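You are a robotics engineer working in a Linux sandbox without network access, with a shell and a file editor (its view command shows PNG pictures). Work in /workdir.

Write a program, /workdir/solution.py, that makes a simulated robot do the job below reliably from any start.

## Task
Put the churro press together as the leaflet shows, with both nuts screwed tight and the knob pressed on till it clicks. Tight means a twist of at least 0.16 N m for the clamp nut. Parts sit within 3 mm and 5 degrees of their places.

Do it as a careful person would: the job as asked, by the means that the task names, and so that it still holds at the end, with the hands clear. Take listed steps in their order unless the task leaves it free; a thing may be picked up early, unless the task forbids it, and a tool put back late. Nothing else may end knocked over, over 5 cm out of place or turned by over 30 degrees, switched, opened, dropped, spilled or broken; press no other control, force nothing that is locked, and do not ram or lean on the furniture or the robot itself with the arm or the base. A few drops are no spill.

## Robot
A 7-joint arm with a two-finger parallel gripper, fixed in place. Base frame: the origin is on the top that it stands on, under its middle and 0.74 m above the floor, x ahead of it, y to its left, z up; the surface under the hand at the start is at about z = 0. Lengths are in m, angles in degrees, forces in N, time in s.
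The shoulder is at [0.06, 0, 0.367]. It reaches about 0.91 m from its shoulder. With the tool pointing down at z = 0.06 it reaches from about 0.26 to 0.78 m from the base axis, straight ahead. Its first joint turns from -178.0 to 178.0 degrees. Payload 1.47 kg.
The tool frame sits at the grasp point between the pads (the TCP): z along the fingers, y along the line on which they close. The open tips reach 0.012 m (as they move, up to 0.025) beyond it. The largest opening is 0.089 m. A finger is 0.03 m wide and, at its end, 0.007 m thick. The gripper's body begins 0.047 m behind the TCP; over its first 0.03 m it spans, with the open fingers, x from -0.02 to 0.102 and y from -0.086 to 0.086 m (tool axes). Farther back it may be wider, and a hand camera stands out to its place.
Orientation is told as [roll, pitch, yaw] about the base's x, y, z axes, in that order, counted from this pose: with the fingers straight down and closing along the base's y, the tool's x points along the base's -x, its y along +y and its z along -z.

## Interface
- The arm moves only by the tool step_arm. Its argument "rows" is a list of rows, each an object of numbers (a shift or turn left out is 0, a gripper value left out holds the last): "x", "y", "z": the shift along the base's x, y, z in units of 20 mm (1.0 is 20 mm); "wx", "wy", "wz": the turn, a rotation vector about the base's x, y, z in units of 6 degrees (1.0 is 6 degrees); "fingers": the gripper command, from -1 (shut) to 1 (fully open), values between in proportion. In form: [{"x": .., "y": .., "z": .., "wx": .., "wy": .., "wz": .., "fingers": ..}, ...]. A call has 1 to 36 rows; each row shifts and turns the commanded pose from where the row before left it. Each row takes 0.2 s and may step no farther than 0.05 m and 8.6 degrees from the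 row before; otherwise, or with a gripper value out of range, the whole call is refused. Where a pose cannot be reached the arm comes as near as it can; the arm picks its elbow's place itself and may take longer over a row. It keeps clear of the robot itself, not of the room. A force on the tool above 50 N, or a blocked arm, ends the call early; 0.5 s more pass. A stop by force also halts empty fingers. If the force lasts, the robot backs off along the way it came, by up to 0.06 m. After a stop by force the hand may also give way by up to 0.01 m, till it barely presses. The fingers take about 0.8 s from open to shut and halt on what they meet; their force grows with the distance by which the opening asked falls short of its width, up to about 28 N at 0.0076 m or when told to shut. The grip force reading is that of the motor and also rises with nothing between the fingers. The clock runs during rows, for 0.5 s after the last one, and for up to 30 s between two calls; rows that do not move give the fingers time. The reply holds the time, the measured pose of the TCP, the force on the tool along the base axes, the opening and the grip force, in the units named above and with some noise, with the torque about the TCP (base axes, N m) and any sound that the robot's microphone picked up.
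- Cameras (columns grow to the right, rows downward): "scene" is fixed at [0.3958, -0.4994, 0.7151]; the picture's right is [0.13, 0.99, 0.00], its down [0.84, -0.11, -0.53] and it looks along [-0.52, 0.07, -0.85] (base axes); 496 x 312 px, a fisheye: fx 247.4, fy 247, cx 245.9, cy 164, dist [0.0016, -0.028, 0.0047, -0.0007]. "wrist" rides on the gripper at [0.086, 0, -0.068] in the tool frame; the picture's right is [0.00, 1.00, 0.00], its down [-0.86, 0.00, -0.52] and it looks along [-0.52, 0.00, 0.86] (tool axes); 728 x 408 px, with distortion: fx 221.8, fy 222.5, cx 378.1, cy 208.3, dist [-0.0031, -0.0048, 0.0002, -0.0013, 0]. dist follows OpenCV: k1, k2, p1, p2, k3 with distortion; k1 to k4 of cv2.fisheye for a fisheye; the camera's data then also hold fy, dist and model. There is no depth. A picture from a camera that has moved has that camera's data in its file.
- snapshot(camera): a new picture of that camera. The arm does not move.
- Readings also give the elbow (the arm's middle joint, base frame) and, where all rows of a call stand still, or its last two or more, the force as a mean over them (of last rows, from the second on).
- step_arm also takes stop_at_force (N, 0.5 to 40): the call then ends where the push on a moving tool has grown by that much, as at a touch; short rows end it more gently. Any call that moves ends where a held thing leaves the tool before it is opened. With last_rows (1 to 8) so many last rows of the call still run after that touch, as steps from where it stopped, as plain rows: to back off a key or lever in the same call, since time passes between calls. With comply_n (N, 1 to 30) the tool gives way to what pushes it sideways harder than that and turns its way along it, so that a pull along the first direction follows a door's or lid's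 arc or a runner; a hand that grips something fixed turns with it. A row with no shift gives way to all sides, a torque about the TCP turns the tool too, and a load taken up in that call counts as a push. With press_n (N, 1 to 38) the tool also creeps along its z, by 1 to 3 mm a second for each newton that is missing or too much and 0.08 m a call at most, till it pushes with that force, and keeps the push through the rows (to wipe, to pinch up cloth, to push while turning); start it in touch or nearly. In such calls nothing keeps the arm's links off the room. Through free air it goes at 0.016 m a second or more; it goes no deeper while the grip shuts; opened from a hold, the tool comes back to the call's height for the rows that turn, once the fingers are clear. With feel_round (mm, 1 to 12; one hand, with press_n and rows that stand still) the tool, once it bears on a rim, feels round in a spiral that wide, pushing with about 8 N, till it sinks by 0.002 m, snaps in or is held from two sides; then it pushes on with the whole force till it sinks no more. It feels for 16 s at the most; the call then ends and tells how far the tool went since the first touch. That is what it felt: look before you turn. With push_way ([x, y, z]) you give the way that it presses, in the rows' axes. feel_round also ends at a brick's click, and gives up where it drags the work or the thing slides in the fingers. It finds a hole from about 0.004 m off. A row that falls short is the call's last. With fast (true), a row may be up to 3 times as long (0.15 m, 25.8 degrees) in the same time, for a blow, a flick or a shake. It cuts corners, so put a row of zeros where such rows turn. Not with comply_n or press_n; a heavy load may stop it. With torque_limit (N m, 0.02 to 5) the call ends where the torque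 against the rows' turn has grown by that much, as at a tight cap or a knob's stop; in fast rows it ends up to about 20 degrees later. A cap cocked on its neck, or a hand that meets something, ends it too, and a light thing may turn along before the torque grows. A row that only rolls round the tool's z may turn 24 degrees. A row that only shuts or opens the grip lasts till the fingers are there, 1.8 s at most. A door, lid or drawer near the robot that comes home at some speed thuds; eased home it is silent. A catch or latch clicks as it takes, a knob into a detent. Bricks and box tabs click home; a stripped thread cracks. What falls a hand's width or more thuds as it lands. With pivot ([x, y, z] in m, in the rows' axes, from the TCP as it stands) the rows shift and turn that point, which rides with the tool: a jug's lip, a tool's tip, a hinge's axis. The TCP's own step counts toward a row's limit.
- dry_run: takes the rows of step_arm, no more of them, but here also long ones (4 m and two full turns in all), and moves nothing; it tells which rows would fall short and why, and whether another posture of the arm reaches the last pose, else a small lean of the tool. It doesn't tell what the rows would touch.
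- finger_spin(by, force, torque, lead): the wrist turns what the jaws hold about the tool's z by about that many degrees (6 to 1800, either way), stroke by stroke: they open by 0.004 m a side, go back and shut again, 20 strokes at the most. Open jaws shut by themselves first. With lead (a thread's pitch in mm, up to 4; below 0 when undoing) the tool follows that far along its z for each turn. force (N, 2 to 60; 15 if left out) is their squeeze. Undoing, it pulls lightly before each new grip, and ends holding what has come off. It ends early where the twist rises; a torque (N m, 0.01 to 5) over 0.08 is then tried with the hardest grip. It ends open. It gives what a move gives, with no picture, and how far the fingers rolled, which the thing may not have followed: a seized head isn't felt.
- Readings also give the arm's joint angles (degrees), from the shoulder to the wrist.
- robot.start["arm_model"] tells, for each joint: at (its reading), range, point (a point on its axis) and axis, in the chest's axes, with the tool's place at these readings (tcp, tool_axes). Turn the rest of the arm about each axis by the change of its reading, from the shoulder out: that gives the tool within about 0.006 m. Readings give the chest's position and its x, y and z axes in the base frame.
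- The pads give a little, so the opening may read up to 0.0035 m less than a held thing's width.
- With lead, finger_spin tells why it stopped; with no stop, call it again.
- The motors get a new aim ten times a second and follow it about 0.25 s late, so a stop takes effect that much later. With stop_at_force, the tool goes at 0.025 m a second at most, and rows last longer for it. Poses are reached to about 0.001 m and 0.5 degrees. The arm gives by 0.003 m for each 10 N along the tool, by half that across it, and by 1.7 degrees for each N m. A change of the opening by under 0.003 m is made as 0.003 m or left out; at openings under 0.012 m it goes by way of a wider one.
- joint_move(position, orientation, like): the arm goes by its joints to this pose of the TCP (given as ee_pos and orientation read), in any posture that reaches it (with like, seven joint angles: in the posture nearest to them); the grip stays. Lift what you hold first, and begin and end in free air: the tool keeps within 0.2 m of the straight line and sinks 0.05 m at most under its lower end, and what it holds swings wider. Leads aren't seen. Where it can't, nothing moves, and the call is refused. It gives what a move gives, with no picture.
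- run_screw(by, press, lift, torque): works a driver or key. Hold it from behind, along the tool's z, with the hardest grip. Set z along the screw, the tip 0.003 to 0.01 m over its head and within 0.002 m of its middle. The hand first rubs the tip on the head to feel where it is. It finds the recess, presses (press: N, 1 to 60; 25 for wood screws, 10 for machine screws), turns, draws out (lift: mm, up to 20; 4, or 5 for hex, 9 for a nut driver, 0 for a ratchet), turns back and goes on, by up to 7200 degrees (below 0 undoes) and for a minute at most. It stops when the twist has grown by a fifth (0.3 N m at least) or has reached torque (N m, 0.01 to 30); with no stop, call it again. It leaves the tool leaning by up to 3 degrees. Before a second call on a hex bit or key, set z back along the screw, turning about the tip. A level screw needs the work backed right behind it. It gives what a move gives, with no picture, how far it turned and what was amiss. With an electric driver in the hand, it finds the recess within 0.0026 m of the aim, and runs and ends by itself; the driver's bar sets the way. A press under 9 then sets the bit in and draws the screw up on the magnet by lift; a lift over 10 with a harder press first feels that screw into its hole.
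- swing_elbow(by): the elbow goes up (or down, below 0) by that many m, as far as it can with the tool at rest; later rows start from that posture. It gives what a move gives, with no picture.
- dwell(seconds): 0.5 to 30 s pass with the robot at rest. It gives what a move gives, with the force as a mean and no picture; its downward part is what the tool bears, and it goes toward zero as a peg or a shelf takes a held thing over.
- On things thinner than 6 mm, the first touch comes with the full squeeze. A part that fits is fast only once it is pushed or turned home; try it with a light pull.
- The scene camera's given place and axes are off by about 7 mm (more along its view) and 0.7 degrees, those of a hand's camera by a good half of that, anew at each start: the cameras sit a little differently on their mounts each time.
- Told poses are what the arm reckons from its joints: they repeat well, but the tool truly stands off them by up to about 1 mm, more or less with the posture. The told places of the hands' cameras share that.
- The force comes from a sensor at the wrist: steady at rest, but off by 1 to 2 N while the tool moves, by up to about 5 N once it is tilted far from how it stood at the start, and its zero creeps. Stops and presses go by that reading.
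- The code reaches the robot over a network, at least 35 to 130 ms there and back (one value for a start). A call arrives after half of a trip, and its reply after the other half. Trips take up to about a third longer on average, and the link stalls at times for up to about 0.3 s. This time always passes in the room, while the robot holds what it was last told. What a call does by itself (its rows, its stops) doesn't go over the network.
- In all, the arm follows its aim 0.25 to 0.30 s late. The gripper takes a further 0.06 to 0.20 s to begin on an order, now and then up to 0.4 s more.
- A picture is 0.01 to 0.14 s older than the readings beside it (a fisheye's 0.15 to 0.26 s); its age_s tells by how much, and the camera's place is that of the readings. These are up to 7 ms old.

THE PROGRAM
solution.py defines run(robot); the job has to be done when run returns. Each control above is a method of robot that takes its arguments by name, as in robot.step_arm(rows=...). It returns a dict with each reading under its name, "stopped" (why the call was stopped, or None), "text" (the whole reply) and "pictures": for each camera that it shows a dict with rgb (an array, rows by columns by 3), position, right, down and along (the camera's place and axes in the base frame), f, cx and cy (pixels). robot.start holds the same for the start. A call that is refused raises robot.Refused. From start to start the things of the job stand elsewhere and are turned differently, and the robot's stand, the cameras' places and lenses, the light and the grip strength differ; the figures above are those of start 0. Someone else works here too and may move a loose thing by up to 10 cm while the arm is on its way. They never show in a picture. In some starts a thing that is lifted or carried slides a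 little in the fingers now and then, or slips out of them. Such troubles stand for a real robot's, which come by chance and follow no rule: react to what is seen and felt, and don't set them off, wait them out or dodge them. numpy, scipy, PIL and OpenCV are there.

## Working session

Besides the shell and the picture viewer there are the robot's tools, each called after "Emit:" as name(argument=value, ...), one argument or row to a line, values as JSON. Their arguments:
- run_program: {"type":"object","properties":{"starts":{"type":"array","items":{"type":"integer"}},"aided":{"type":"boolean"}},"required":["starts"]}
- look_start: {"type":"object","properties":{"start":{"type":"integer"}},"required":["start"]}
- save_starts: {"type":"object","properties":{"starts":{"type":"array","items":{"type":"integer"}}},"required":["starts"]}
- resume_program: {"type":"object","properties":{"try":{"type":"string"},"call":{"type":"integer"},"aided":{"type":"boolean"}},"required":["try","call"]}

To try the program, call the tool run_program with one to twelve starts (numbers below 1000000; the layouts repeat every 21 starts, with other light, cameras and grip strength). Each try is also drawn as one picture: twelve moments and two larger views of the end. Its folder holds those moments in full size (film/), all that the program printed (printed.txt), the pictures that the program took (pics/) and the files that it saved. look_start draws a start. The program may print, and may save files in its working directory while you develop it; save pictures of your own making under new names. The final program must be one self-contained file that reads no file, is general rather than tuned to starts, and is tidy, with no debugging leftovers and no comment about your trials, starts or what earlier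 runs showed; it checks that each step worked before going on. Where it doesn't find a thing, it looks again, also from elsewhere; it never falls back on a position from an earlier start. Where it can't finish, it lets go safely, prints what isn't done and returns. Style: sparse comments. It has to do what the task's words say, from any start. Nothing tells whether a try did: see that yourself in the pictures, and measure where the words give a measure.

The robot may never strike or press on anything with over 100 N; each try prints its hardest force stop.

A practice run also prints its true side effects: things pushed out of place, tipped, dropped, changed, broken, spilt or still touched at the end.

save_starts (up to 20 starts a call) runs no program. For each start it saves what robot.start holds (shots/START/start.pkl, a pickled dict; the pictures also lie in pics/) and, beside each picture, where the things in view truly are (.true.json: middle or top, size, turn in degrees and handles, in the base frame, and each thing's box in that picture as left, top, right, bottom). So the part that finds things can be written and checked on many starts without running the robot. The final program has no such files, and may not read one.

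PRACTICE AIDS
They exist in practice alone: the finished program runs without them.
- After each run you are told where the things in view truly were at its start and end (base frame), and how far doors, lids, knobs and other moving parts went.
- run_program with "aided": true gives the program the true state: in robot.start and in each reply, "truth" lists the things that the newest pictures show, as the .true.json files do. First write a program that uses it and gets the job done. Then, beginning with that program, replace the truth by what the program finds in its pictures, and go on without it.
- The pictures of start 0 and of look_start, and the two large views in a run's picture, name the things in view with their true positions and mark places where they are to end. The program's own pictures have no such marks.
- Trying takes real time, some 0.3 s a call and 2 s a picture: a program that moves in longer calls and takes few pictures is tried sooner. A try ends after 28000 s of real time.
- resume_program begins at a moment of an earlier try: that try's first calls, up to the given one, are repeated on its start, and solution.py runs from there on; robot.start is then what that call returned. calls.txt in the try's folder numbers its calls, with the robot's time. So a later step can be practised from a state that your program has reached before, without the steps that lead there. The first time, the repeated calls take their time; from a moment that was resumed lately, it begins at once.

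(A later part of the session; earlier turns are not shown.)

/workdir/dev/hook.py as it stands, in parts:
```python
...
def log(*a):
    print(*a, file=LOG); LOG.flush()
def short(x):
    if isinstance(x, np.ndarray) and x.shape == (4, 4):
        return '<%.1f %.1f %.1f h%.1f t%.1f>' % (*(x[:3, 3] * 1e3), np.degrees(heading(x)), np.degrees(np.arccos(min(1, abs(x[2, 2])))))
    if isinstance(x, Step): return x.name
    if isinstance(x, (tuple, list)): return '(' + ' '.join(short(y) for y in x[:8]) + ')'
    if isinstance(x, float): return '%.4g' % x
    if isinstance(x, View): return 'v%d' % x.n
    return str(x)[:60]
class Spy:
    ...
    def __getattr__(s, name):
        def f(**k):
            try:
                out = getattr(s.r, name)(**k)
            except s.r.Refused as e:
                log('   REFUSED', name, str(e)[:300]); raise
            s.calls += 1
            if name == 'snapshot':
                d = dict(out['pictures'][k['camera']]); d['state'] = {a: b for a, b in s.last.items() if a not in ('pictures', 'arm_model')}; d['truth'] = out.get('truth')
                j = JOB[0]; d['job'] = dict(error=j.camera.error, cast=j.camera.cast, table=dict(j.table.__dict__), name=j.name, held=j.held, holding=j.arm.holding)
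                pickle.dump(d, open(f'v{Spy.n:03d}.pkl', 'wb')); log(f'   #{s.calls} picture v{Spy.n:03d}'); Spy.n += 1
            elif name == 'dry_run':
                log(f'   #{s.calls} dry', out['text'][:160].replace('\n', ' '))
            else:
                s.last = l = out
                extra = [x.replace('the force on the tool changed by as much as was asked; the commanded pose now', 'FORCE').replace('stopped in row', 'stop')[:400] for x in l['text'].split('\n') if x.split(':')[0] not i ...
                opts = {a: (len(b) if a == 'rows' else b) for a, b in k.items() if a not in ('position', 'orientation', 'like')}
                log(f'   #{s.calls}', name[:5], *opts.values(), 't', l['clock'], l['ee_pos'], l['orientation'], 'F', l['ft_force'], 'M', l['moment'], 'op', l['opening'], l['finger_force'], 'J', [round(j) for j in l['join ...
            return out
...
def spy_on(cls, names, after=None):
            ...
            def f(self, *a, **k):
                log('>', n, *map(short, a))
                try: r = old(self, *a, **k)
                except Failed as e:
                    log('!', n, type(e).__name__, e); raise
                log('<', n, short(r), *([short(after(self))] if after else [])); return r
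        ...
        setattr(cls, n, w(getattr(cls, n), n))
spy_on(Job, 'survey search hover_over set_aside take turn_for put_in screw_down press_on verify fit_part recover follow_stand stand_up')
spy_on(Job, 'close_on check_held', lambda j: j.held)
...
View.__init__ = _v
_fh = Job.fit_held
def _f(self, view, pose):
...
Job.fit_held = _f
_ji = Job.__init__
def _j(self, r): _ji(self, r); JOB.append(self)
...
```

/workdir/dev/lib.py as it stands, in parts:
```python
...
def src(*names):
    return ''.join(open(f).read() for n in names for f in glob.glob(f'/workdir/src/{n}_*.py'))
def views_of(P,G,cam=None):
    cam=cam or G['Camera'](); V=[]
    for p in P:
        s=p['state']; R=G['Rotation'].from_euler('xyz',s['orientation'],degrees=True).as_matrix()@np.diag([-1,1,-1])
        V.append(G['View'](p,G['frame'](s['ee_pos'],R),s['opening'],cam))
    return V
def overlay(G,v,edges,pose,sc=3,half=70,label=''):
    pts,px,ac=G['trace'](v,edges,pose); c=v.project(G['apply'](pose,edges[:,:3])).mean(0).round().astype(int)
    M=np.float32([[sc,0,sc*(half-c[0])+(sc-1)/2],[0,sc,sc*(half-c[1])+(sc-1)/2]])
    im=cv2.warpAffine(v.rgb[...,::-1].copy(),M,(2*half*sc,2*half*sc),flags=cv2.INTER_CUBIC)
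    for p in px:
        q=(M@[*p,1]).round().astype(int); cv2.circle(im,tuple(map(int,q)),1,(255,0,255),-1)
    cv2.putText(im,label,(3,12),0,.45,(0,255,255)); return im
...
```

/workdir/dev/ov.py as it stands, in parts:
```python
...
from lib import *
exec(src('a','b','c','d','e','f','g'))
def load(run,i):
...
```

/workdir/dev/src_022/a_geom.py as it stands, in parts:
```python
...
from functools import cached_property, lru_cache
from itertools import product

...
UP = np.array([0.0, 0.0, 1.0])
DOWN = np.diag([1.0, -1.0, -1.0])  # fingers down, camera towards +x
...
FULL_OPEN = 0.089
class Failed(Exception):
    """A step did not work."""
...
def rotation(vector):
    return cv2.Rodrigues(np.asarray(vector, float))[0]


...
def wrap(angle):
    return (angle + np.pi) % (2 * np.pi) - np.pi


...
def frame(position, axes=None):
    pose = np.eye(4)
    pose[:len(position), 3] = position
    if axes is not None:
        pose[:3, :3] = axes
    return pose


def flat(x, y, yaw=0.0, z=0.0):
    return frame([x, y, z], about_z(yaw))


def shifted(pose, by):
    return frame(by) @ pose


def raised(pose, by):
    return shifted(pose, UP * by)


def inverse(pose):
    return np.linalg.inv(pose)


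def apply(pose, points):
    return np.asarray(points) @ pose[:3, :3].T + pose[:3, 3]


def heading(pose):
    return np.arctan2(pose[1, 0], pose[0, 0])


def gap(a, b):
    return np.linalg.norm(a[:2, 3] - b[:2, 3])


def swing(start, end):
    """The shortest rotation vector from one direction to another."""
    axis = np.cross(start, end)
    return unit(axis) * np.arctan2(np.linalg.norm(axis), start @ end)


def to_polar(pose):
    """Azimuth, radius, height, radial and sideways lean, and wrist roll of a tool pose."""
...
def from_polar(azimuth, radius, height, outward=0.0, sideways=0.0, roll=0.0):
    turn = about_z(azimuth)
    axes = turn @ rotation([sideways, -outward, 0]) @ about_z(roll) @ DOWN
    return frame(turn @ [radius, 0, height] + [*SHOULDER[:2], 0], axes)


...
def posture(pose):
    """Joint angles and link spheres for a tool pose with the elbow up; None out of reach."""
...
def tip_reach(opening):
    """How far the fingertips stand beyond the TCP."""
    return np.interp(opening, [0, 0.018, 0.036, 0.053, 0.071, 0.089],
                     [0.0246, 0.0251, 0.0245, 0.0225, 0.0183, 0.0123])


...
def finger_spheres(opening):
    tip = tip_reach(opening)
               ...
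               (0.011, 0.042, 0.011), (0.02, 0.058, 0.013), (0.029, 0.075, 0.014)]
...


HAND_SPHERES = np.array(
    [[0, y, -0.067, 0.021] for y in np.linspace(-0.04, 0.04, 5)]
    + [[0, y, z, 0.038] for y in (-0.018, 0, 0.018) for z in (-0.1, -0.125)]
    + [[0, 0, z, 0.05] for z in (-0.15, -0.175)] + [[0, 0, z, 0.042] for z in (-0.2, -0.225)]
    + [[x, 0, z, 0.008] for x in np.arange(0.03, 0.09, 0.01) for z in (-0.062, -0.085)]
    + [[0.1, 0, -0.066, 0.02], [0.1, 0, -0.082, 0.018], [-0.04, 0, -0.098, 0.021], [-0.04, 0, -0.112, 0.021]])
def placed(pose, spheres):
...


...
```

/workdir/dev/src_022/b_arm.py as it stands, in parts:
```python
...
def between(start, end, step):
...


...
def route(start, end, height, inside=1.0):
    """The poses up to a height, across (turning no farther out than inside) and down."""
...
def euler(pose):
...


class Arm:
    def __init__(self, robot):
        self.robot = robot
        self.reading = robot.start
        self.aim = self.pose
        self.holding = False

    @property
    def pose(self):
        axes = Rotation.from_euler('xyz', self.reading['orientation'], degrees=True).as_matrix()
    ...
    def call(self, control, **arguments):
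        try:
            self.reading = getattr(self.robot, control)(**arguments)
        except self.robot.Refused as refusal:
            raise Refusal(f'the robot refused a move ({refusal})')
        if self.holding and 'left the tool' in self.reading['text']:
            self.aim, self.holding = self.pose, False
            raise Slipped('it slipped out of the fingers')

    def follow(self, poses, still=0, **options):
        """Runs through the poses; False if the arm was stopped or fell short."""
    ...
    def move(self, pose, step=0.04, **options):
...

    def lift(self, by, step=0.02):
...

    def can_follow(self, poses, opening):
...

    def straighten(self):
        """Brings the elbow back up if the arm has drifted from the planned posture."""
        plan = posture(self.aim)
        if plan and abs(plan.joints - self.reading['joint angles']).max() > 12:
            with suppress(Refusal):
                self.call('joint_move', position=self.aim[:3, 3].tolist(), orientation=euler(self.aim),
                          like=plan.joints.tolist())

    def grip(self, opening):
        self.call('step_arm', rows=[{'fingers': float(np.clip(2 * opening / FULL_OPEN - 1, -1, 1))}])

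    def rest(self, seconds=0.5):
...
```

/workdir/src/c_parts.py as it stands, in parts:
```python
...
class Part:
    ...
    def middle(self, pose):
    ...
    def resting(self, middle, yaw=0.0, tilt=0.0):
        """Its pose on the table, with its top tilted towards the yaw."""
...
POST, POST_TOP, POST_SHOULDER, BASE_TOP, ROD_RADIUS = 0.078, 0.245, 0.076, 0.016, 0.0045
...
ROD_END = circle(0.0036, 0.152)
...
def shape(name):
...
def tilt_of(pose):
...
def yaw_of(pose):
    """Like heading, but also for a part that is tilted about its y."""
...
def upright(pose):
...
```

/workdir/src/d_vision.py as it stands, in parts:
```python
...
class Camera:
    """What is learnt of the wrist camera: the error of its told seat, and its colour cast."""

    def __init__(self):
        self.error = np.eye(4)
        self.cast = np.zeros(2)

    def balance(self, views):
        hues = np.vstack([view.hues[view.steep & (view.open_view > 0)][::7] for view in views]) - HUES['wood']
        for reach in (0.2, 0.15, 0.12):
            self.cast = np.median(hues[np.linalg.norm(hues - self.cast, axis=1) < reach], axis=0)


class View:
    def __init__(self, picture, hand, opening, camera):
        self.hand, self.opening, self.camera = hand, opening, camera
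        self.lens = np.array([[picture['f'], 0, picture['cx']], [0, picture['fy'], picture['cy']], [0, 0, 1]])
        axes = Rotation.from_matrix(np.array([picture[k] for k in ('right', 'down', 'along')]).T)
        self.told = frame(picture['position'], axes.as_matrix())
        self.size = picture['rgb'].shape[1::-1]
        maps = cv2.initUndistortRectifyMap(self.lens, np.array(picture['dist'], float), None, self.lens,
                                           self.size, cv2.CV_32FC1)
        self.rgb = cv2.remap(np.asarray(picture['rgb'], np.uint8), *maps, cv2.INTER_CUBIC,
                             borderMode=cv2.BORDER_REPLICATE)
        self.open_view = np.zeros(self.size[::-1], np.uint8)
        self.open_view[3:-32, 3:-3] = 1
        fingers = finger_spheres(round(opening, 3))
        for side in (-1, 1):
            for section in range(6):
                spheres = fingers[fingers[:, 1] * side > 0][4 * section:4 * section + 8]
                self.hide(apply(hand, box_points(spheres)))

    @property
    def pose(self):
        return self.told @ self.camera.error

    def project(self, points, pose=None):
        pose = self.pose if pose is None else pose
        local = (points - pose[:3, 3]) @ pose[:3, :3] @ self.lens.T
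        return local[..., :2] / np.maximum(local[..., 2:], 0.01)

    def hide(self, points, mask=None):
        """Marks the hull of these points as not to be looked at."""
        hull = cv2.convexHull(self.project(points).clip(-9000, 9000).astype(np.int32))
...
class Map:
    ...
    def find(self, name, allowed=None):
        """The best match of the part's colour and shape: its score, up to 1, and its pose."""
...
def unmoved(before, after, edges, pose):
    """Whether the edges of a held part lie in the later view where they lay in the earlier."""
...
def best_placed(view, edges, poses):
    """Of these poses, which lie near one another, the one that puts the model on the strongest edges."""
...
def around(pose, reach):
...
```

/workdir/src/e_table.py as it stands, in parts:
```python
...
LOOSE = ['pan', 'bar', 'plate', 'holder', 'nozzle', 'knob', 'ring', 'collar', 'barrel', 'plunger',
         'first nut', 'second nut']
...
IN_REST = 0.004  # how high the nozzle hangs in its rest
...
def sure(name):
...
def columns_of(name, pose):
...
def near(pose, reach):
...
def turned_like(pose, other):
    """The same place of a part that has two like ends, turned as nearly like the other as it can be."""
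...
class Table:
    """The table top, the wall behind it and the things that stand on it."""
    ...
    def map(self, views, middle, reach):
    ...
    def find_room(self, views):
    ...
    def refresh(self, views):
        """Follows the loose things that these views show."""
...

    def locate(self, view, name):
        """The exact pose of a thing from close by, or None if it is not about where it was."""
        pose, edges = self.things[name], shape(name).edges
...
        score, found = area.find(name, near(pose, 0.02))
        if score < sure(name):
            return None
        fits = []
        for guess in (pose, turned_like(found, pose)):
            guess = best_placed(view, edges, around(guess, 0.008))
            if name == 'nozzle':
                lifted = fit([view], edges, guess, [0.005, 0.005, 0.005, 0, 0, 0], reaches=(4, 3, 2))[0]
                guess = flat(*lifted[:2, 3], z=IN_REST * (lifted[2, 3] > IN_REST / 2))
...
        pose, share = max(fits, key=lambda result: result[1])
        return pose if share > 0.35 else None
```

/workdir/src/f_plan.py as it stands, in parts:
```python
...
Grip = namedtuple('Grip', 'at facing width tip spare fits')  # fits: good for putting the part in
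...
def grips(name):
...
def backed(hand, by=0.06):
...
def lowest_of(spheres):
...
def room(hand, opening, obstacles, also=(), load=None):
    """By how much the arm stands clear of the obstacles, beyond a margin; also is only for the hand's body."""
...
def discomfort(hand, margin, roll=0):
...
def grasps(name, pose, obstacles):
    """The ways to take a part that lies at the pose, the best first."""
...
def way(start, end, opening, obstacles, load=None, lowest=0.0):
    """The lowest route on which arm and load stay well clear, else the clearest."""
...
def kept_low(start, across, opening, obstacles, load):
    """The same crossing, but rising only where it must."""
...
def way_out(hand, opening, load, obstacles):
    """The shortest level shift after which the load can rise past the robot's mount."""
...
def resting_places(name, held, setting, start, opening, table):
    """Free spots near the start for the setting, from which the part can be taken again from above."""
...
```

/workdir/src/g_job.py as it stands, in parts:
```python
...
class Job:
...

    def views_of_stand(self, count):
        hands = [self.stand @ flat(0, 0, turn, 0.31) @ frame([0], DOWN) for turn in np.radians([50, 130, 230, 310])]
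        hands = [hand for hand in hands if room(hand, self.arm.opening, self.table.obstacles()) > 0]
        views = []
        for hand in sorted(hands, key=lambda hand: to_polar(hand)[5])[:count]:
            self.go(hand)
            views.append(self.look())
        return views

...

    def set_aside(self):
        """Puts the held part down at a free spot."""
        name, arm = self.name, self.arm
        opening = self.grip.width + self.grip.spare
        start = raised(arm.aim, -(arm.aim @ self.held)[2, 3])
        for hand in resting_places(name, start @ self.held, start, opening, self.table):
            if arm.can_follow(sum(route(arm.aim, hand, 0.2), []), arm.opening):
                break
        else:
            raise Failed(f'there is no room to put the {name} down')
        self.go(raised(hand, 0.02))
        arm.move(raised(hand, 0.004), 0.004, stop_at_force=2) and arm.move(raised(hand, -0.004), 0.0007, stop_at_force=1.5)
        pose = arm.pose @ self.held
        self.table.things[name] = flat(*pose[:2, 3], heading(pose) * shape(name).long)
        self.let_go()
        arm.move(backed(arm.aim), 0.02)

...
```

```bash
cd /workdir; git init -q 2>/dev/null; rm src/g_job.py; cat > src/g_hand.py <<'E'

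# ---------------------------------------------------------------- fetching parts

SURVEY = [(-80, 0.33, 0), (-62, 0.38, 33), (-22, 0.38, 33), (0, 0.33, 0), (22, 0.38, 33), (62, 0.38, 33), (80, 0.33, 0)]
SURVEY_HEIGHT = 0.42
EVERYTHING = ['stand'] + LOOSE[:-2] + ['rest'] + LOOSE[-2:]
SEAT_SPREAD = [0.003, 0.003, 0.004, 0.007, 0.007, 0.007]


class Fetcher:
    """Finds parts, takes them and keeps track of how they sit in the fingers."""

    def __init__(self, robot):
        self.arm, self.table = Arm(robot), Table()
        self.camera = Camera(inverse(self.arm.pose) @ told_pose(robot.start['pictures']['wrist']))
        self.name = self.grip = self.held = self.held_view = None

    @property
    def stand(self):
        return self.table.things['stand']

    def look(self):
        return View(self.arm.robot.snapshot(camera='wrist')['pictures']['wrist'], self.arm.opening, self.camera)

    def cross(self, poses):
        for first in range(0, len(poses), 14):
            batch = poses[first:first + 14]
            if not self.arm.follow(batch, still=first + 14 >= len(poses)):
                if self.arm.bumped:
                    raise Failed('the arm met something on its way')
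                self.arm.straighten()
                reached = np.argmin([np.linalg.norm(pose - self.arm.aim) for pose in batch])
                if not self.arm.follow(batch[reached:], still=1):
                    raise Failed('the arm did not get where it should')
            self.arm.straighten()

    def go(self, pose):
        arm, obstacles = self.arm, self.table.obstacles()
        load = placed(self.held, shape(self.name).spheres) if arm.holding else None
        up, across, down = way(arm.aim, pose, arm.opening, obstacles, load)
        low = arm.holding and across and kept_low(arm.aim, across, arm.opening, obstacles, load)
        self.cross(low if low and arm.can_follow(low, arm.opening) else up + across)
        if not arm.follow(down, still=1):
            raise Failed('the arm did not get where it should')

    def survey(self, turn=0):
        views = []
        for azimuth, radius, lean in SURVEY[::1 if to_polar(self.arm.aim)[0] < 0 else -1]:
            pose = from_polar(np.radians(azimuth + turn), radius, SURVEY_HEIGHT, np.radians(lean), 0, np.radians(3 * turn))
            self.cross(sum(route(self.arm.aim, pose, SURVEY_HEIGHT, 0.38), []))
            views.append(self.look())
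        return views

    def get_bearings(self):
        arm = self.arm
        arm.grip(FULL_OPEN)
        arm.lift(max(0.0, SURVEY_HEIGHT - arm.aim[2, 3]), 0.04)
        arm.repose(from_polar(to_polar(arm.aim)[0], 0.35, SURVEY_HEIGHT))
        views = self.survey()
        self.camera.balance(views)
        self.table.find_room(views)
        if self.table.find(views, ['stand']):
            views += self.survey(turn=14)
            if self.table.find(views, ['stand']):
                raise Failed('the stand is not to be seen')
        self.table.find(views, EVERYTHING)
        views += self.views_of_stand()
        self.measure_stand(views, SEAT_SPREAD)
        self.table.find(views, EVERYTHING[1:])

    def views_of_stand(self):
        hands = [self.stand @ flat(0, 0, turn, 0.31) @ frame([0], DOWN) for turn in np.radians([50, 130, 230, 310])]
        hands = [hand for hand in hands if room(hand, self.arm.opening, self.table.obstacles()) > 0]
        views = []
        for hand in sorted(hands, key=lambda hand: to_polar(hand)[5]):
            self.go(hand)
            views.append(self.look())
        return views

    def measure_stand(self, views, seat_spread=None):
        edges = shape('stand').edges
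        pose, _ = fit(views, edges[edges[:, 2] == BASE_TOP], self.stand, [0.01, 0.01, 0, 0, 0, 0.05],
                      reaches=(9, 6, 4), seat_spread=seat_spread)
        pose, _ = fit(views, edges, pose, [0.01, 0.01, 0.002, 0, 0, 0.05], reaches=(5, 3, 2, 1.5), seat_spread=seat_spread)
        self.table.things['stand'] = flat(*pose[:2, 3], heading(pose))

    def search(self, name):
        self.arm.grip(FULL_OPEN)
        for turn in (14, -14, 0):
            views = self.survey(turn)
            self.table.refresh(views)
            if not self.table.find(views, [name]):
                return
        raise Failed(f'the {name} is not to be seen')

    def choose_grasp(self, name):
        for grasp in grasps(name, self.table.things[name], self.table.obstacles(but=name))[:16]:
            opening = grasp.grip.width + grasp.grip.spare
            legs = way(self.arm.aim, backed(grasp.hand), opening, self.table.obstacles(), lowest=0.27)
            if self.arm.can_follow(sum(legs, []) + [grasp.hand], opening):
                return grasp, legs
        raise Failed(f'there is no room to take the {name}')

    def hover_over(self, name):
        """Brings the open fingers over the part; gives the grasp, or None if it does not lie as expected."""
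        arm, table = self.arm, self.table
        if name not in table.things:
            self.search(name)
        planned_at = table.things[name]
        grasp, (up, across, down) = self.choose_grasp(name)
        opening = grasp.grip.width + grasp.grip.spare
        self.cross(up + across)
        views = [self.look()]
        table.refresh(views)
        if gap(table.things[name], planned_at) > 0.015 or room(backed(grasp.hand), opening, table.obstacles()) < -0.01:
            return None
        arm.grip(opening)
        arm.follow(down, still=1)
        views.append(self.look())
        pose = table.locate(views, name)
        if pose is not None:
            table.things[name] = pose
            hand = pose @ inverse(planned_at) @ grasp.hand
            alike = abs(tilt_of(pose) - tilt_of(planned_at)) < 0.1 and abs(wrap(yaw_of(pose) - yaw_of(planned_at))) < 0.5
            if alike and room(hand, opening, table.obstacles(but=name)) > -0.008:
                return grasp._replace(hand=hand)
        arm.follow(down[::-1] + (up + across)[-1:])
        if pose is None:
            arm.grip(FULL_OPEN)
            table.find([views[-1], self.look()], [name], planned_at[:2, 3], 0.25)
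        return None

    def close_on(self, name, grasp):
        arm, grip = self.arm, grasp.grip
        arm.move(backed(grasp.hand, 0.045))
        arm.aim = arm.pose
        if arm.move(grasp.hand, 0.004, still=1, stop_at_force=4):
            arm.grip(grip.width - (0.004 if name == 'ring' else 0.012))
            view = self.look()
            pose = self.table.gripped(view, name, grasp) if abs(arm.opening - grip.width) < 0.004 else None
            if pose is not None:
                self.name, self.grip, self.held, self.held_view = name, grip, inverse(view.hand) @ pose, view
                del self.table.things[name]
                arm.holding = True
                self.lift_clear()
                return True
            arm.grip(grip.width + grip.spare)
        arm.move(backed(grasp.hand))
        return False

    def lift_clear(self):
        arm, load = self.arm, placed(self.held, shape(self.name).spheres)
        low = raised(arm.aim, 0.022)
        shift = way_out(low, arm.opening, load, self.table.obstacles())
        poses = [low, shifted(low, shift), raised(shifted(low, shift), 0.023)]
        arm.follow([pose for a, b in zip([arm.aim] + poses, poses) for pose in between(a, b, 0.012)])

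    def check_held(self):
        """Measures anew how the part sits in the fingers; True if it has slid."""
        view, edges = self.look(), shape(self.name).edges
        before = self.held_view.hand @ self.held
        if unmoved(self.held_view, view, edges, before):
            return False
        bias = inverse(fit_held(self.held_view, edges, before, STRAIGHT)[0]) @ before
        expected = view.hand @ self.held @ inverse(bias)
        pose, share = slid_to(view, edges, expected)
        if share < 0.3:
            raise Failed(f'the {self.name} is not seen in the fingers')
        held = inverse(view.hand) @ pose @ bias
        slid = abs(apply(held, edges[:, :3]) - apply(self.held, edges[:, :3])).max() > 0.001
        if slid:
            self.held, self.held_view = held, view
        return slid

    def let_go(self):
        self.arm.holding = False
        self.arm.grip(self.grip.width + self.grip.spare)

    def spot_for_held(self):
        arm, opening = self.arm, self.grip.width + self.grip.spare
        for _, setting in settings(self.name, arm.aim @ self.held, arm.aim, self.grip.width)[:9:2]:
            for hand in islice(resting_places(self.name, self.held, setting, arm.aim, opening, self.table), 8):
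                if arm.can_follow(sum(route(arm.aim, hand, 0.2), []), arm.opening):
                    return hand
        raise Failed(f'there is no room to put the {self.name} down')

    def set_down(self):
        """Puts the held part down at a free spot, as nearly upright as the hand can bring it."""
        arm, part, hand = self.arm, shape(self.name), self.spot_for_held()
        self.go(raised(hand, 0.025))
        if arm.move(raised(hand, 0.006), 0.003, stop_at_force=2):
            arm.move(raised(hand, -0.003), 0.0007, stop_at_force=1.5)
        pose = arm.pose @ self.held
        tilt = min(part.tilts, key=lambda tilt: abs(tilt - tilt_of(pose)))
        yaw = yaw_of(pose) if upright(pose) else np.arctan2(pose[1, 2], pose[0, 2])
        self.table.things[self.name] = part.resting(part.middle(pose), yaw, tilt)
        self.let_go()
        arm.rest()
        arm.move(backed(arm.aim, 0.07), 0.015)

    def take(self, name):
        for _ in range(10):
            grasp = self.hover_over(name)
            if grasp and self.close_on(name, grasp):
                if grasp.direct:
                    return
                self.set_down()
        raise Failed(f'the {name} could not be taken')
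E
cat > src/h_job.py <<'E'

# ---------------------------------------------------------------- putting the press together

Step = namedtuple('Step', 'name entry seat into')  # heights of the part's foot, and what it goes into or onto
STEPS = [Step('pan', 0.02, 0.0155, 'stand'), Step('plate', 0.245, 0.0755, 'stand'),
         Step('holder', 0.0875, 0.073, 'plate'), Step('nozzle', 0.089, 0.063, 'holder'),
         Step('ring', 0.117, 0.1, 'holder'), Step('barrel', 0.117, 0.108, 'holder'),
         Step('plunger', 0.218, 0.108, 'barrel'), Step('bar', 0.26, 0.218, 'plunger'),
         Step('first nut', 0.245, 0.232, 'stand'), Step('second nut', 0.245, 0.232, 'stand'),
         Step('collar', 0.26, 0.232, 'plunger'), Step('knob', 0.26, 0.248, 'plunger')]
NUT_POSTS = {'first nut': -POST, 'second nut': POST}
HOLDER_RIM, THREAD_START, KNOB_CATCH = 0.117, 0.2405, 0.25
NUT_TORQUE, THREAD_PITCH = 0.25, 1.5
TAPS = [np.zeros(2)] + [reach * np.array([np.cos(angle), np.sin(angle)]) for reach, angles in
                        ((0.0016, (0, 180, 60, 240, 120, 300)), (0.003, (0, 180, 45, 225, 135, 315, 90, 270)))
                        for angle in np.radians(angles)]


class Job(Fetcher):
    def place_of(self, step):
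        """Where the part belongs, by the stand."""
        return self.stand @ frame([NUT_POSTS.get(step.name, 0), 0, step.seat])

    def aim_of(self, step):
        """Where the part has to enter, by what it goes into."""
        place = self.place_of(step)
        if step.into != 'stand':
            place[:2, 3] = self.table.fitted[step.into][:2, 3]
        return place

    def turn_for(self, step):
        """How to turn the held part at its place so that the hand has the most room."""
        place, choices = self.place_of(step), []
        obstacles = self.table.wall + [c for thing in self.table.things.items() for c in columns_of(*thing)]
        for turn in np.radians(np.arange(0, 360, 180 if shape(step.name).long else 5)):
            hand = place @ flat(0, 0, turn) @ inverse(self.held)
            margin = min(room(raised(hand, up), self.grip.width + self.grip.spare, obstacles)
                         for up in np.arange(0, 0.28 - step.seat, 0.02))
            if margin > -0.01:
                choices.append((discomfort(hand, margin, roll=-75 * (step.name in NUT_POSTS)), turn))
        if not choices:
            raise Failed(f'there is no room to put the {step.name} in')
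        return min(choices)[1]

    def foot(self):
        return (self.arm.pose @ self.held)[2, 3]

    def hand_at(self, place, foot):
        return frame([*place[:2, 3], foot], place[:3, :3]) @ inverse(self.held)

    def lower(self, place, entry, goal):
        """Lowers the held part at the place, slowly at the entry and the goal, till it meets something."""
        heights = [self.foot()]
        while heights[-1] > goal - 0.003:
            ahead = min(h for h in heights[-1] - np.array([entry, goal]) if h > -0.004)
            heights.append(heights[-1] - np.clip(ahead - 0.002, 0.0008, 0.004))
        self.arm.follow([self.hand_at(place, z) for z in heights[1:]], stop_at_force=2.5)

    def has_slid(self):
        hidden = self.name == 'plunger' and self.foot() < 0.215
        return not hidden and self.check_held()

    def feel_round(self):
        self.arm.call('step_arm', rows=[{}] * 2, press_n=3, feel_round=3)
        self.arm.aim = self.arm.pose

    def insert(self, place, entry, goal):
        """Brings the part down to the goal height; where it stands on a rim, tries round about."""
        deep_enough = goal + (0.02 if self.name == 'plunger' else min(0.0025, (entry - goal) / 2))
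        aim, taps = place, iter(TAPS[1:])
        for attempt in range(len(TAPS) - 1):
            self.lower(aim, entry, goal)
            slid = self.has_slid()
            if self.foot() < deep_enough:
                return
            if not slid and (self.foot() < entry - 0.0025 or attempt % 6 == 4):
                self.feel_round()
                self.has_slid()
            if self.foot() < entry - 0.0025:
                aim = frame((self.arm.pose @ self.held)[:2, 3], place[:3, :3])
            elif not slid:
                aim = shifted(place, self.arm.aim[:3, :2] @ next(taps))
            self.arm.lift(0.003)
            self.arm.move(self.hand_at(aim, self.foot()))
        raise Failed(f'the {self.name} does not go in')

    def put_in(self, step):
        arm, name, turn = self.arm, step.name, flat(0, 0, self.turn_for(step))
        place = self.aim_of(step) @ turn
        self.go(self.hand_at(place, step.entry + 0.025))
        self.check_held()
        arm.move(self.hand_at(place, step.entry + 0.012), 0.004)
        arm.aim = arm.pose
        if name in ('nozzle', 'ring'):  # the fingers have no room in the holder
            self.lower(place, 1, HOLDER_RIM - apply(inverse(self.held), UP * tip_reach(arm.opening))[2])
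        elif name == 'bar':
            self.insert(place, step.entry, POST_TOP + 0.008)
            self.insert(self.place_of(step) @ turn, POST_TOP, step.seat)
        elif name in NUT_POSTS:
            self.insert(place, step.entry, THREAD_START)
            self.screw_down(step)
        elif name == 'knob':
            self.insert(place, step.entry, KNOB_CATCH)
            self.press_on()
        else:
            self.insert(place, step.entry, step.seat)
        if arm.holding:
            arm.lift(0.0005)
            self.let_go()

    def screw_down(self, step):
        arm = self.arm
        arm.holding = False
        for _ in range(7):
            before = self.foot()
            arm.call('finger_spin', by=600, force=15, torque=NUT_TORQUE, lead=THREAD_PITCH)
            tight = 'rose to the torque' in arm.reading['text']
            arm.level()
            if tight and self.foot() < step.seat + 0.003:
                return
            if tight:
                arm.call('finger_spin', by=-1200, force=25, lead=-THREAD_PITCH)
                arm.level()
            if tight or self.foot() > max(before - 0.0008, THREAD_START - 0.001):
                break
        if self.foot() > THREAD_START - 0.001:
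            arm.grip(self.grip.width - 0.012)
            arm.holding = abs(arm.opening - self.grip.width) < 0.004
        raise Failed(f'the {self.name} does not screw down')

    def press_on(self):
        for force in (16, 24, 34):
            self.arm.call('step_arm', rows=[{}] * 10, press_n=force)
            self.arm.aim = self.arm.pose
            if self.arm.clicked:
                return
        raise Failed('the knob does not click')

    def withdraw(self, step):
        """Opens the fingers well above the place and looks down on it."""
        arm = self.arm
        arm.lift(0.02, 0.007)
        arm.grip(max(arm.opening, 0.06))
        arm.lift(0.04)
        return self.look()

    def verify(self, step, view):
        """Whether the part sits at its place; notes exactly where."""
        part, place, fitted = shape(step.name), self.aim_of(step), self.table.fitted
        edges = ROD_END if step.name == 'plunger' else part.edges
        pose, share = fit([view], edges, best_placed(view, edges, around(place, 0.003)),
                          [0.0015, 0.0015, 0.0005, 0, 0, 0.03 * part.long])
        if share < 0.3 or gap(pose, place) > 0.004:
            return False
        fitted[step.name] = pose
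        if step.name in ('bar', 'collar'):
            guess = best_placed(view, ROD_END, around(frame([*pose[:2, 3], fitted['plunger'][2, 3]]), 0.0016))
            rod, share = fit([view], ROD_END, guess, [0.001, 0.001, 0, 0, 0, 0])
            fitted['plunger'][:2, 3] = (rod if share > 0.5 else pose)[:2, 3]
        return True

    def fit_part(self, step):
        arm = self.arm
        for _ in range(6):
            try:
                self.take(step.name)
                self.put_in(step)
                if self.verify(step, self.withdraw(step)):
                    return
                raise Failed(f'the {step.name} does not sit at its place')
            except Slipped:
                arm.rest(1)
                arm.lift(0.05)
        raise Failed(f'the {step.name} keeps slipping')


def run(robot):
    job = Job(robot)
    job.get_bearings()
    for step in STEPS:
        job.fit_part(step)
    job.arm.lift(0.08)
E
python3 - <<'E'
p='/workdir/src/a_geom.py'; s=open(p).read()
s=s.replace("from itertools import product","from itertools import islice, product"); open(p,'w').write(s)
p='/workdir/src/b_arm.py'; s=open(p).read()
s=s.replace("""        self.holding = False

    @property
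    def pose""","""        self.holding = self.clicked = False

    @property
    def pose""")
s=s.replace("""    @property
    def force(self):
        return np.array(self.reading.get('mean force') or self.reading['ft_force'])
""","""    @property
    def bumped(self):
        return any(word in (self.reading['stopped'] or '') for word in ('force', 'blocked'))
""")
s=s.replace("""        if self.holding and 'left the tool'""","""        self.clicked |= any(f'heard: {sound}' in self.reading['text'] for sound in ('snap', 'click'))
        if self.holding and 'left the tool'""")
a,b=s.index("    def straighten"),s.index("    def grip(")
s=s[:a]+'''    def repose(self, pose):
        """Goes by the joints to the pose, with the elbow up."""
        with suppress(Refusal):
            self.call('joint_move', position=pose[:3, 3].tolist(), orientation=euler(pose),
                      like=posture(pose).joints.tolist())
            self.aim = pose

    def drift(self):
        plan = posture(self.aim)
        return abs(plan.joints - self.reading['joint angles']).max() if plan else 0.0

    def straighten(self):
        """Brings the elbow back up if the arm has drifted from the planned posture."""
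        if self.drift() > 12:
            self.repose(self.aim)

    def level(self):
        """Points the tool straight down where it stands, with the elbow up."""
        self.aim = self.pose
        self.move(frame(self.aim[:3, 3], rotation(swing(self.aim[:3, 2], -UP)) @ self.aim[:3, :3]))
        if self.drift() > 20:
            with suppress(Refusal):
                self.call('swing_elbow', by=0.2)

'''+s[b:]
open(p,'w').write(s)

p='/workdir/src/d_vision.py'; s=open(p).read()
s=s.replace('''    """What is learnt of the wrist camera: the error of its told seat, and its colour cast."""

    def __init__(self):
        self.error = np.eye(4)''','''    """The wrist camera: its told seat on the hand, the error of that, and its colour cast."""

    def __init__(self, seat):
        self.seat = seat
        self.error = np.eye(4)''')
s=s.replace('''class View:
    def __init__(self, picture, hand, opening, camera):
        self.hand, self.opening, self.camera = hand, opening, camera
''','''def told_pose(picture):
    axes = Rotation.from_matrix(np.array([picture[k] for k in ('right', 'down', 'along')]).T)
    return frame(picture['position'], axes.as_matrix())


class View:
    def __init__(self, picture, opening, camera):
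        self.camera, self.told = camera, told_pose(picture)
        self.hand = self.told @ inverse(camera.seat)
''')
s=s.replace("""        axes = Rotation.from_matrix(np.array([picture[k] for k in ('right', 'down', 'along')]).T)
        self.told = frame(picture['position'], axes.as_matrix())
        self.size""","""        self.size""")
s=s.replace("self.hide(apply(hand, box_points","self.hide(apply(self.hand, box_points")
s+='''

STRAIGHT, ASKEW = [0.0004, 0.0003, 0.003, 0.003, 0.005, 0.005], [0.003, 0.0005, 0.003, 0.005, 0.08, 0.01]


def fit_held(view, edges, pose, spread):
    return fit([view], edges, pose, spread, view.hand @ frame([0, 0, 0.015]))


def slid_to(view, edges, pose):
    """Where a held part has slid: straight down between the pads, unless another way fits clearly better."""
    pads = view.hand @ frame([0, 0, 0.015])

    def best(xs, zs, tilts, spread):
        poses = [pads @ frame([x, 0, z], rotation([0, tilt, 0])) @ inverse(pads) @ pose
                 for x, z, tilt in product(xs, zs, np.radians(tilts))]
        return fit_held(view, edges, best_placed(view, edges, poses), spread)

    straight = best([0], np.arange(-0.004, 0.012, 0.0005), [0], STRAIGHT)
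    askew = best(np.linspace(-0.008, 0.008, 17), np.linspace(-0.006, 0.01, 17), np.linspace(-12, 12, 9), ASKEW)
    return askew if askew[1] > straight[1] + 0.15 else straight
'''
open(p,'w').write(s)

p='/workdir/src/e_table.py'; s=open(p).read()
s=s[:s.index("    def locate(")]+'''    def locate(self, views, name):
        """The exact pose of a thing from close by, or None if it is not about where it was."""
        view, pose, edges = views[-1], self.things[name], shape(name).edges
        area = self.map([view], pose[:2, 3], 0.04 + shape(name).half[0])
        score, found = area.find(name, near(pose, 0.02))
        if score < sure(name):
            return None
        fits = []
        for guess in (pose, turned_like(found, pose)):
            guess = best_placed(view, edges, around(guess, 0.008))
            if name == 'nozzle':
                lifted = fit([view], edges, guess, [0.005, 0.005, 0.005, 0, 0, 0], reaches=(4, 3, 2))[0]
                guess = flat(*lifted[:2, 3], heading(pose), IN_REST * (lifted[2, 3] > IN_REST / 2))
            fits.append(fit([view], edges, guess, [0.005, 0.005, 0, 0, 0, 0.06 * shape(name).long], reaches=(4, 3, 2, 1.5)))
        pose, share = max(fits, key=lambda result: result[1])
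        return pose if share > 0.35 else None

    def gripped(self, view, name, grasp):
        """The pose of a part that the fingers have closed on and centred, or None if it is not there."""
        closing = grasp.hand[:3, 1]
        pose = shifted(self.things[name], closing * (closing @ (view.hand[:3, 3] - grasp.hand[:3, 3])))
        if not upright(pose):
            return pose
        pose, share = fit([view], shape(name).edges, pose, [0.0004, 0.002, 0.0015, 0, 0, 0.03 * shape(name).long],
                          flat(*pose[:2, 3], yaw_of(grasp.hand)), reaches=(4, 3, 2, 1.5))
        return pose if share > 0.3 else None
'''
open(p,'w').write(s)

p='/workdir/dev/hook.py'; s=open(p).read()
s=s.replace("d['job'] = dict(error=j.camera.error,","d['job'] = dict(seat=j.camera.seat, grip=j.grip and tuple(j.grip), error=j.camera.error,")
s=s.replace("spy_on(Job, 'survey search hover_over set_aside take turn_for put_in screw_down press_on verify fit_part recover follow_stand stand_up')","spy_on(Job, 'survey search hover_over set_down take turn_for put_in screw_down press_on verify fit_part recover stir feel_round spot_for_held')")
a,b=s.index("_fh = Job.fit_held"),s.index("_ji = Job.__init__")
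s=s[:a]+'''_fit = fit
def fit(views, edges, pose, *a, **k):
    r = _fit(views, edges, pose, *a, **k)
    if len(views) == 1: log('  fit', short(r[0]), 'inhand', short(inverse(views[0].hand) @ r[0]), '%.2f' % r[1])
    return r
'''+s[b:]
s=s.replace("np.degrees(heading(x)), np.degrees(np.arccos(min(1, abs(x[2, 2])))))","np.degrees(yaw_of(x)), np.degrees(tilt_of(x)))")
open(p,'w').write(s)
p='/workdir/dev/lib.py'; s=open(p).read()
a,b=s.index("def views_of"),s.index("def overlay")
s=s[:a]+'''def views_of(P,G,cam=None):
    s=P[0]['state']; R=G['Rotation'].from_euler('xyz',s['orientation'],degrees=True).as_matrix()@np.diag([-1,1,-1])
    seat=P[0].get('job',{}).get('seat'); seat=np.linalg.inv(G['frame'](s['ee_pos'],R))@G['told_pose'](P[0]) if seat is None else seat
    cam=cam or G['Camera'](seat)
    return [G['View'](p,p['state']['opening'],cam) for p in P]
'''+s[b:]
open(p,'w').write(s)
p='/workdir/dev/ov.py'; s=open(p).read()
s=s.replace("exec(src('a','b','c','d','e','f','g'))","exec(src('a','b','c','d','e','f','g','h')); is_long=lambda n:shape(n).long"); open(p,'w').write(s)
E
cat > dev/resume.py <<'E'
def restored(robot, run, idx):
    p = pickle.load(open(f'/workdir/runs/{run}/v{idx:03d}.pkl', 'rb')); s = p['job']; spy = Spy(robot)
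    spy.start = spy.last = dict(p['state'], pictures={'wrist': p}); j = Job(spy)
    j.camera.error, j.camera.cast = s['error'], s['cast']; j.table.__dict__.update(s['table'])
    if 'seat' in s: j.camera.seat = s['seat']
    j.name, j.held, j.arm.holding = s['name'], s['held'], s['holding']
    if j.name: j.grip = Grip(*s['grip']) if s.get('grip') else [g for g in grips(j.name) if g.fits][0]
    j.arm.rest(); j.arm.aim = j.arm.pose
    if j.arm.holding: j.held_view = j.look()
    return j
def guarded(f):
    def run(robot):
        try: f(robot)
        except Exception:
            log(traceback.format_exc()); print(traceback.format_exc().split('\n')[-2])
    return run
E
cat > dev/t_topple.py <<'E'
def tipped(name, pose, hand, opening, want):
    held = inverse(hand) @ pose
    turned = frame([0], rotation(-hand[:3, 1] * want) @ hand[:3, :3])
    if turned[2, 0] < 0: turned = frame([0], rotation(hand[:3, 1] * want) @ hand[:3, :3])
    foot = apply(turned @ held, shape(name).points)[:, 2].min()
    fall = max(0, foot - lowest_of(placed(turned, finger_spheres(round(opening, 3)))), foot + 0.008 - lowest_of(placed(turned, HAND_SPHERES)))
    return [(0, raised(turned, fall - foot))]
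@guarded
def run(robot):
    global settings
    j = Job(Spy(robot)); j.get_bearings(); keep = settings
    for name in ['nozzle', 'holder', 'knob', 'barrel', 'plunger', 'collar', 'first nut']:
        try:
            settings = keep; j.take(name)
            settings = lambda *a: tipped(*a, np.radians(70)); j.set_down(); settings = keep
            j.arm.rest(2); j.look()
            p = j.table.things[name]; m = shape(name).middle(p); az, r = to_polar(frame(m))[:2]
            for h, lean in ((0.28, 0), (0.12, 0)):
                hand = from_polar(az, r, h, lean, 0, 1.0)
                if room(hand, 0.07, j.table.obstacles()) > 0: j.go(hand); j.look()
        except Failed as e:
            log('FAILED', e); j.arm.lift(0.05)
    j.survey(14)
E
sed -i 's/set_aside/set_down/; s/step_ 2 3 3 /> feel_round/' S; ./build.sh dev/resume.py dev/t_topple.py
```

```text
(no output)
```

Emit:
run_program(
  starts=[22,26],
  aided=true,
)

```text
start 22: the program ran to its end; ended at 380 s after 284 calls; force stops 0; side effects: churro nut is still touched; picture: runs/023_start22/film.png
truly, at the start (base frame, m): press stand middle [0.408, 0.029, 0.122], turned -133.0 degrees; drip pan middle [0.614, 0.191, 0.009], turned -36.0 degrees; bridge plate middle [0.513, 0.293, 0.006], turned -120.0 degrees; nozzle holder middle [0.835, 0.238, 0.022], turned 62.0 degrees; star nozzle middle [0.585, 0.011, 0.019], turned 16.0 degrees; seal ring middle [0.712, 0.222, 0.004], turned 109.0 degrees; dough barrel middle [0.5, -0.144, 0.055], turned -133.0 degrees; dough plunger middle [0.465, -0.248, 0.076], turned 97.0 degrees; guide bar middle [0.181, -0.282, 0.007], turned 111.0 degrees; stop collar middle [0.481, -0.047, 0.006], turned -51.0 degrees; clamp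 nut middle [0.762, 0.366, 0.008], turned -61.0 degrees; clamp nut middle [0.227, -0.016, 0.008], turned 56.0 degrees; palm knob middle [0.317, -0.184, 0.017], turned -81.0 degrees; nozzle rest middle [0.668, 0.095, 0.016], turned 45.0 degrees; churro press leaflet middle [0.8, -0.037, 0.133], turned -135.0 degrees
truly, at the end (base frame, m): press stand middle [0.408, 0.029, 0.122], turned -133.0 degrees; drip pan middle [0.614, 0.191, 0.009], turned -36.0 degrees; bridge plate middle [0.513, 0.293, 0.006], turned -120.0 degrees; nozzle holder middle [0.211, -0.201, 0.022], turned 165.0 degrees; star nozzle middle [0.584, 0.009, 0.016], turned 9.0 degrees; seal ring middle [0.712, 0.222, 0.004], turned 109.0 degrees; dough barrel middle [0.5, -0.144, 0.055], turned -133.0 degrees; dough plunger middle [0.468, -0.259, 0.014], turned 125.0 degrees; guide bar middle [0.181, -0.282, 0.007], turned 112.0 degrees; stop collar middle [0.308, -0.097, 0.006], turned -110.0 degrees; clamp nut middle [0.194, -0.301, 0.402], turned 44.0 degrees; palm knob middle [0.502, -0.139, 0.11], turned -60.0 degrees

start 26: the program ran to its end; ended at 433 s after 291 calls; force stops 0; side effects: none; picture: runs/023_start26/film.png
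truly, at the start (base frame, m): press stand middle [0.305, -0.16, 0.122], turned -90.0 degrees; drip pan middle [0.287, 0.026, 0.009], turned 108.0 degrees; bridge plate middle [0.182, 0.129, 0.006], turned -104.0 degrees; nozzle holder middle [0.397, 0.125, 0.022], turned 163.0 degrees; star nozzle middle [0.45, -0.258, 0.019], turned -144.0 degrees; seal ring middle [0.409, 0.24, 0.004], turned 159.0 degrees; dough barrel middle [0.219, -0.339, 0.055], turned 172.0 degrees; dough plunger middle [0.52, -0.371, 0.076], turned 138.0 degrees; guide bar middle [0.199, -0.519, 0.007], turned 137.0 degrees; stop collar middle [0.326, -0.506, 0.006], turned -151.0 degrees; clamp nut middle [0.341, 0.223, 0.008], turned -86.0 degrees; clamp nut middle [0.416, -0.118, 0.008], turned -149.0 degrees; palm knob middle [0.415, -0.034, 0.017], turned -75.0 degrees; churro press leaflet middle [0.592, 0.04, 0.133], turned -90.0 degrees; nozzle rest middle [0.405, 0.04, 0.016], turned 90.0 degrees
truly, at the end (base frame, m): press stand middle [0.305, -0.16, 0.122], turned -90.0 degrees; drip pan middle [0.287, 0.026, 0.009], turned 108.0 degrees; bridge plate middle [0.182, 0.129, 0.006], turned -104.0 degrees; nozzle holder middle [0.4, 0.133, 0.022], turned 163.0 degrees; star nozzle middle [0.4, 0.133, 0.019], turned -81.0 degrees; seal ring middle [0.409, 0.24, 0.004], turned 159.0 degrees; dough barrel middle [0.437, -0.448, 0.026], turned -118.0 degrees; dough plunger middle [0.46, -0.298, 0.014], turned -45.0 degrees; guide bar middle [0.199, -0.519, 0.007], turned 137.0 degrees; stop collar middle [0.34, 0.22, 0.021], turned -47.0 degrees; clamp nut middle [0.341, 0.223, 0.008], turned -85.0 degrees; clamp nut middle [0.416, -0.118, 0.008], turned -149.0 degrees; palm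 knob middle [0.493, -0.407, 0.02], turned -26.0 degrees
```

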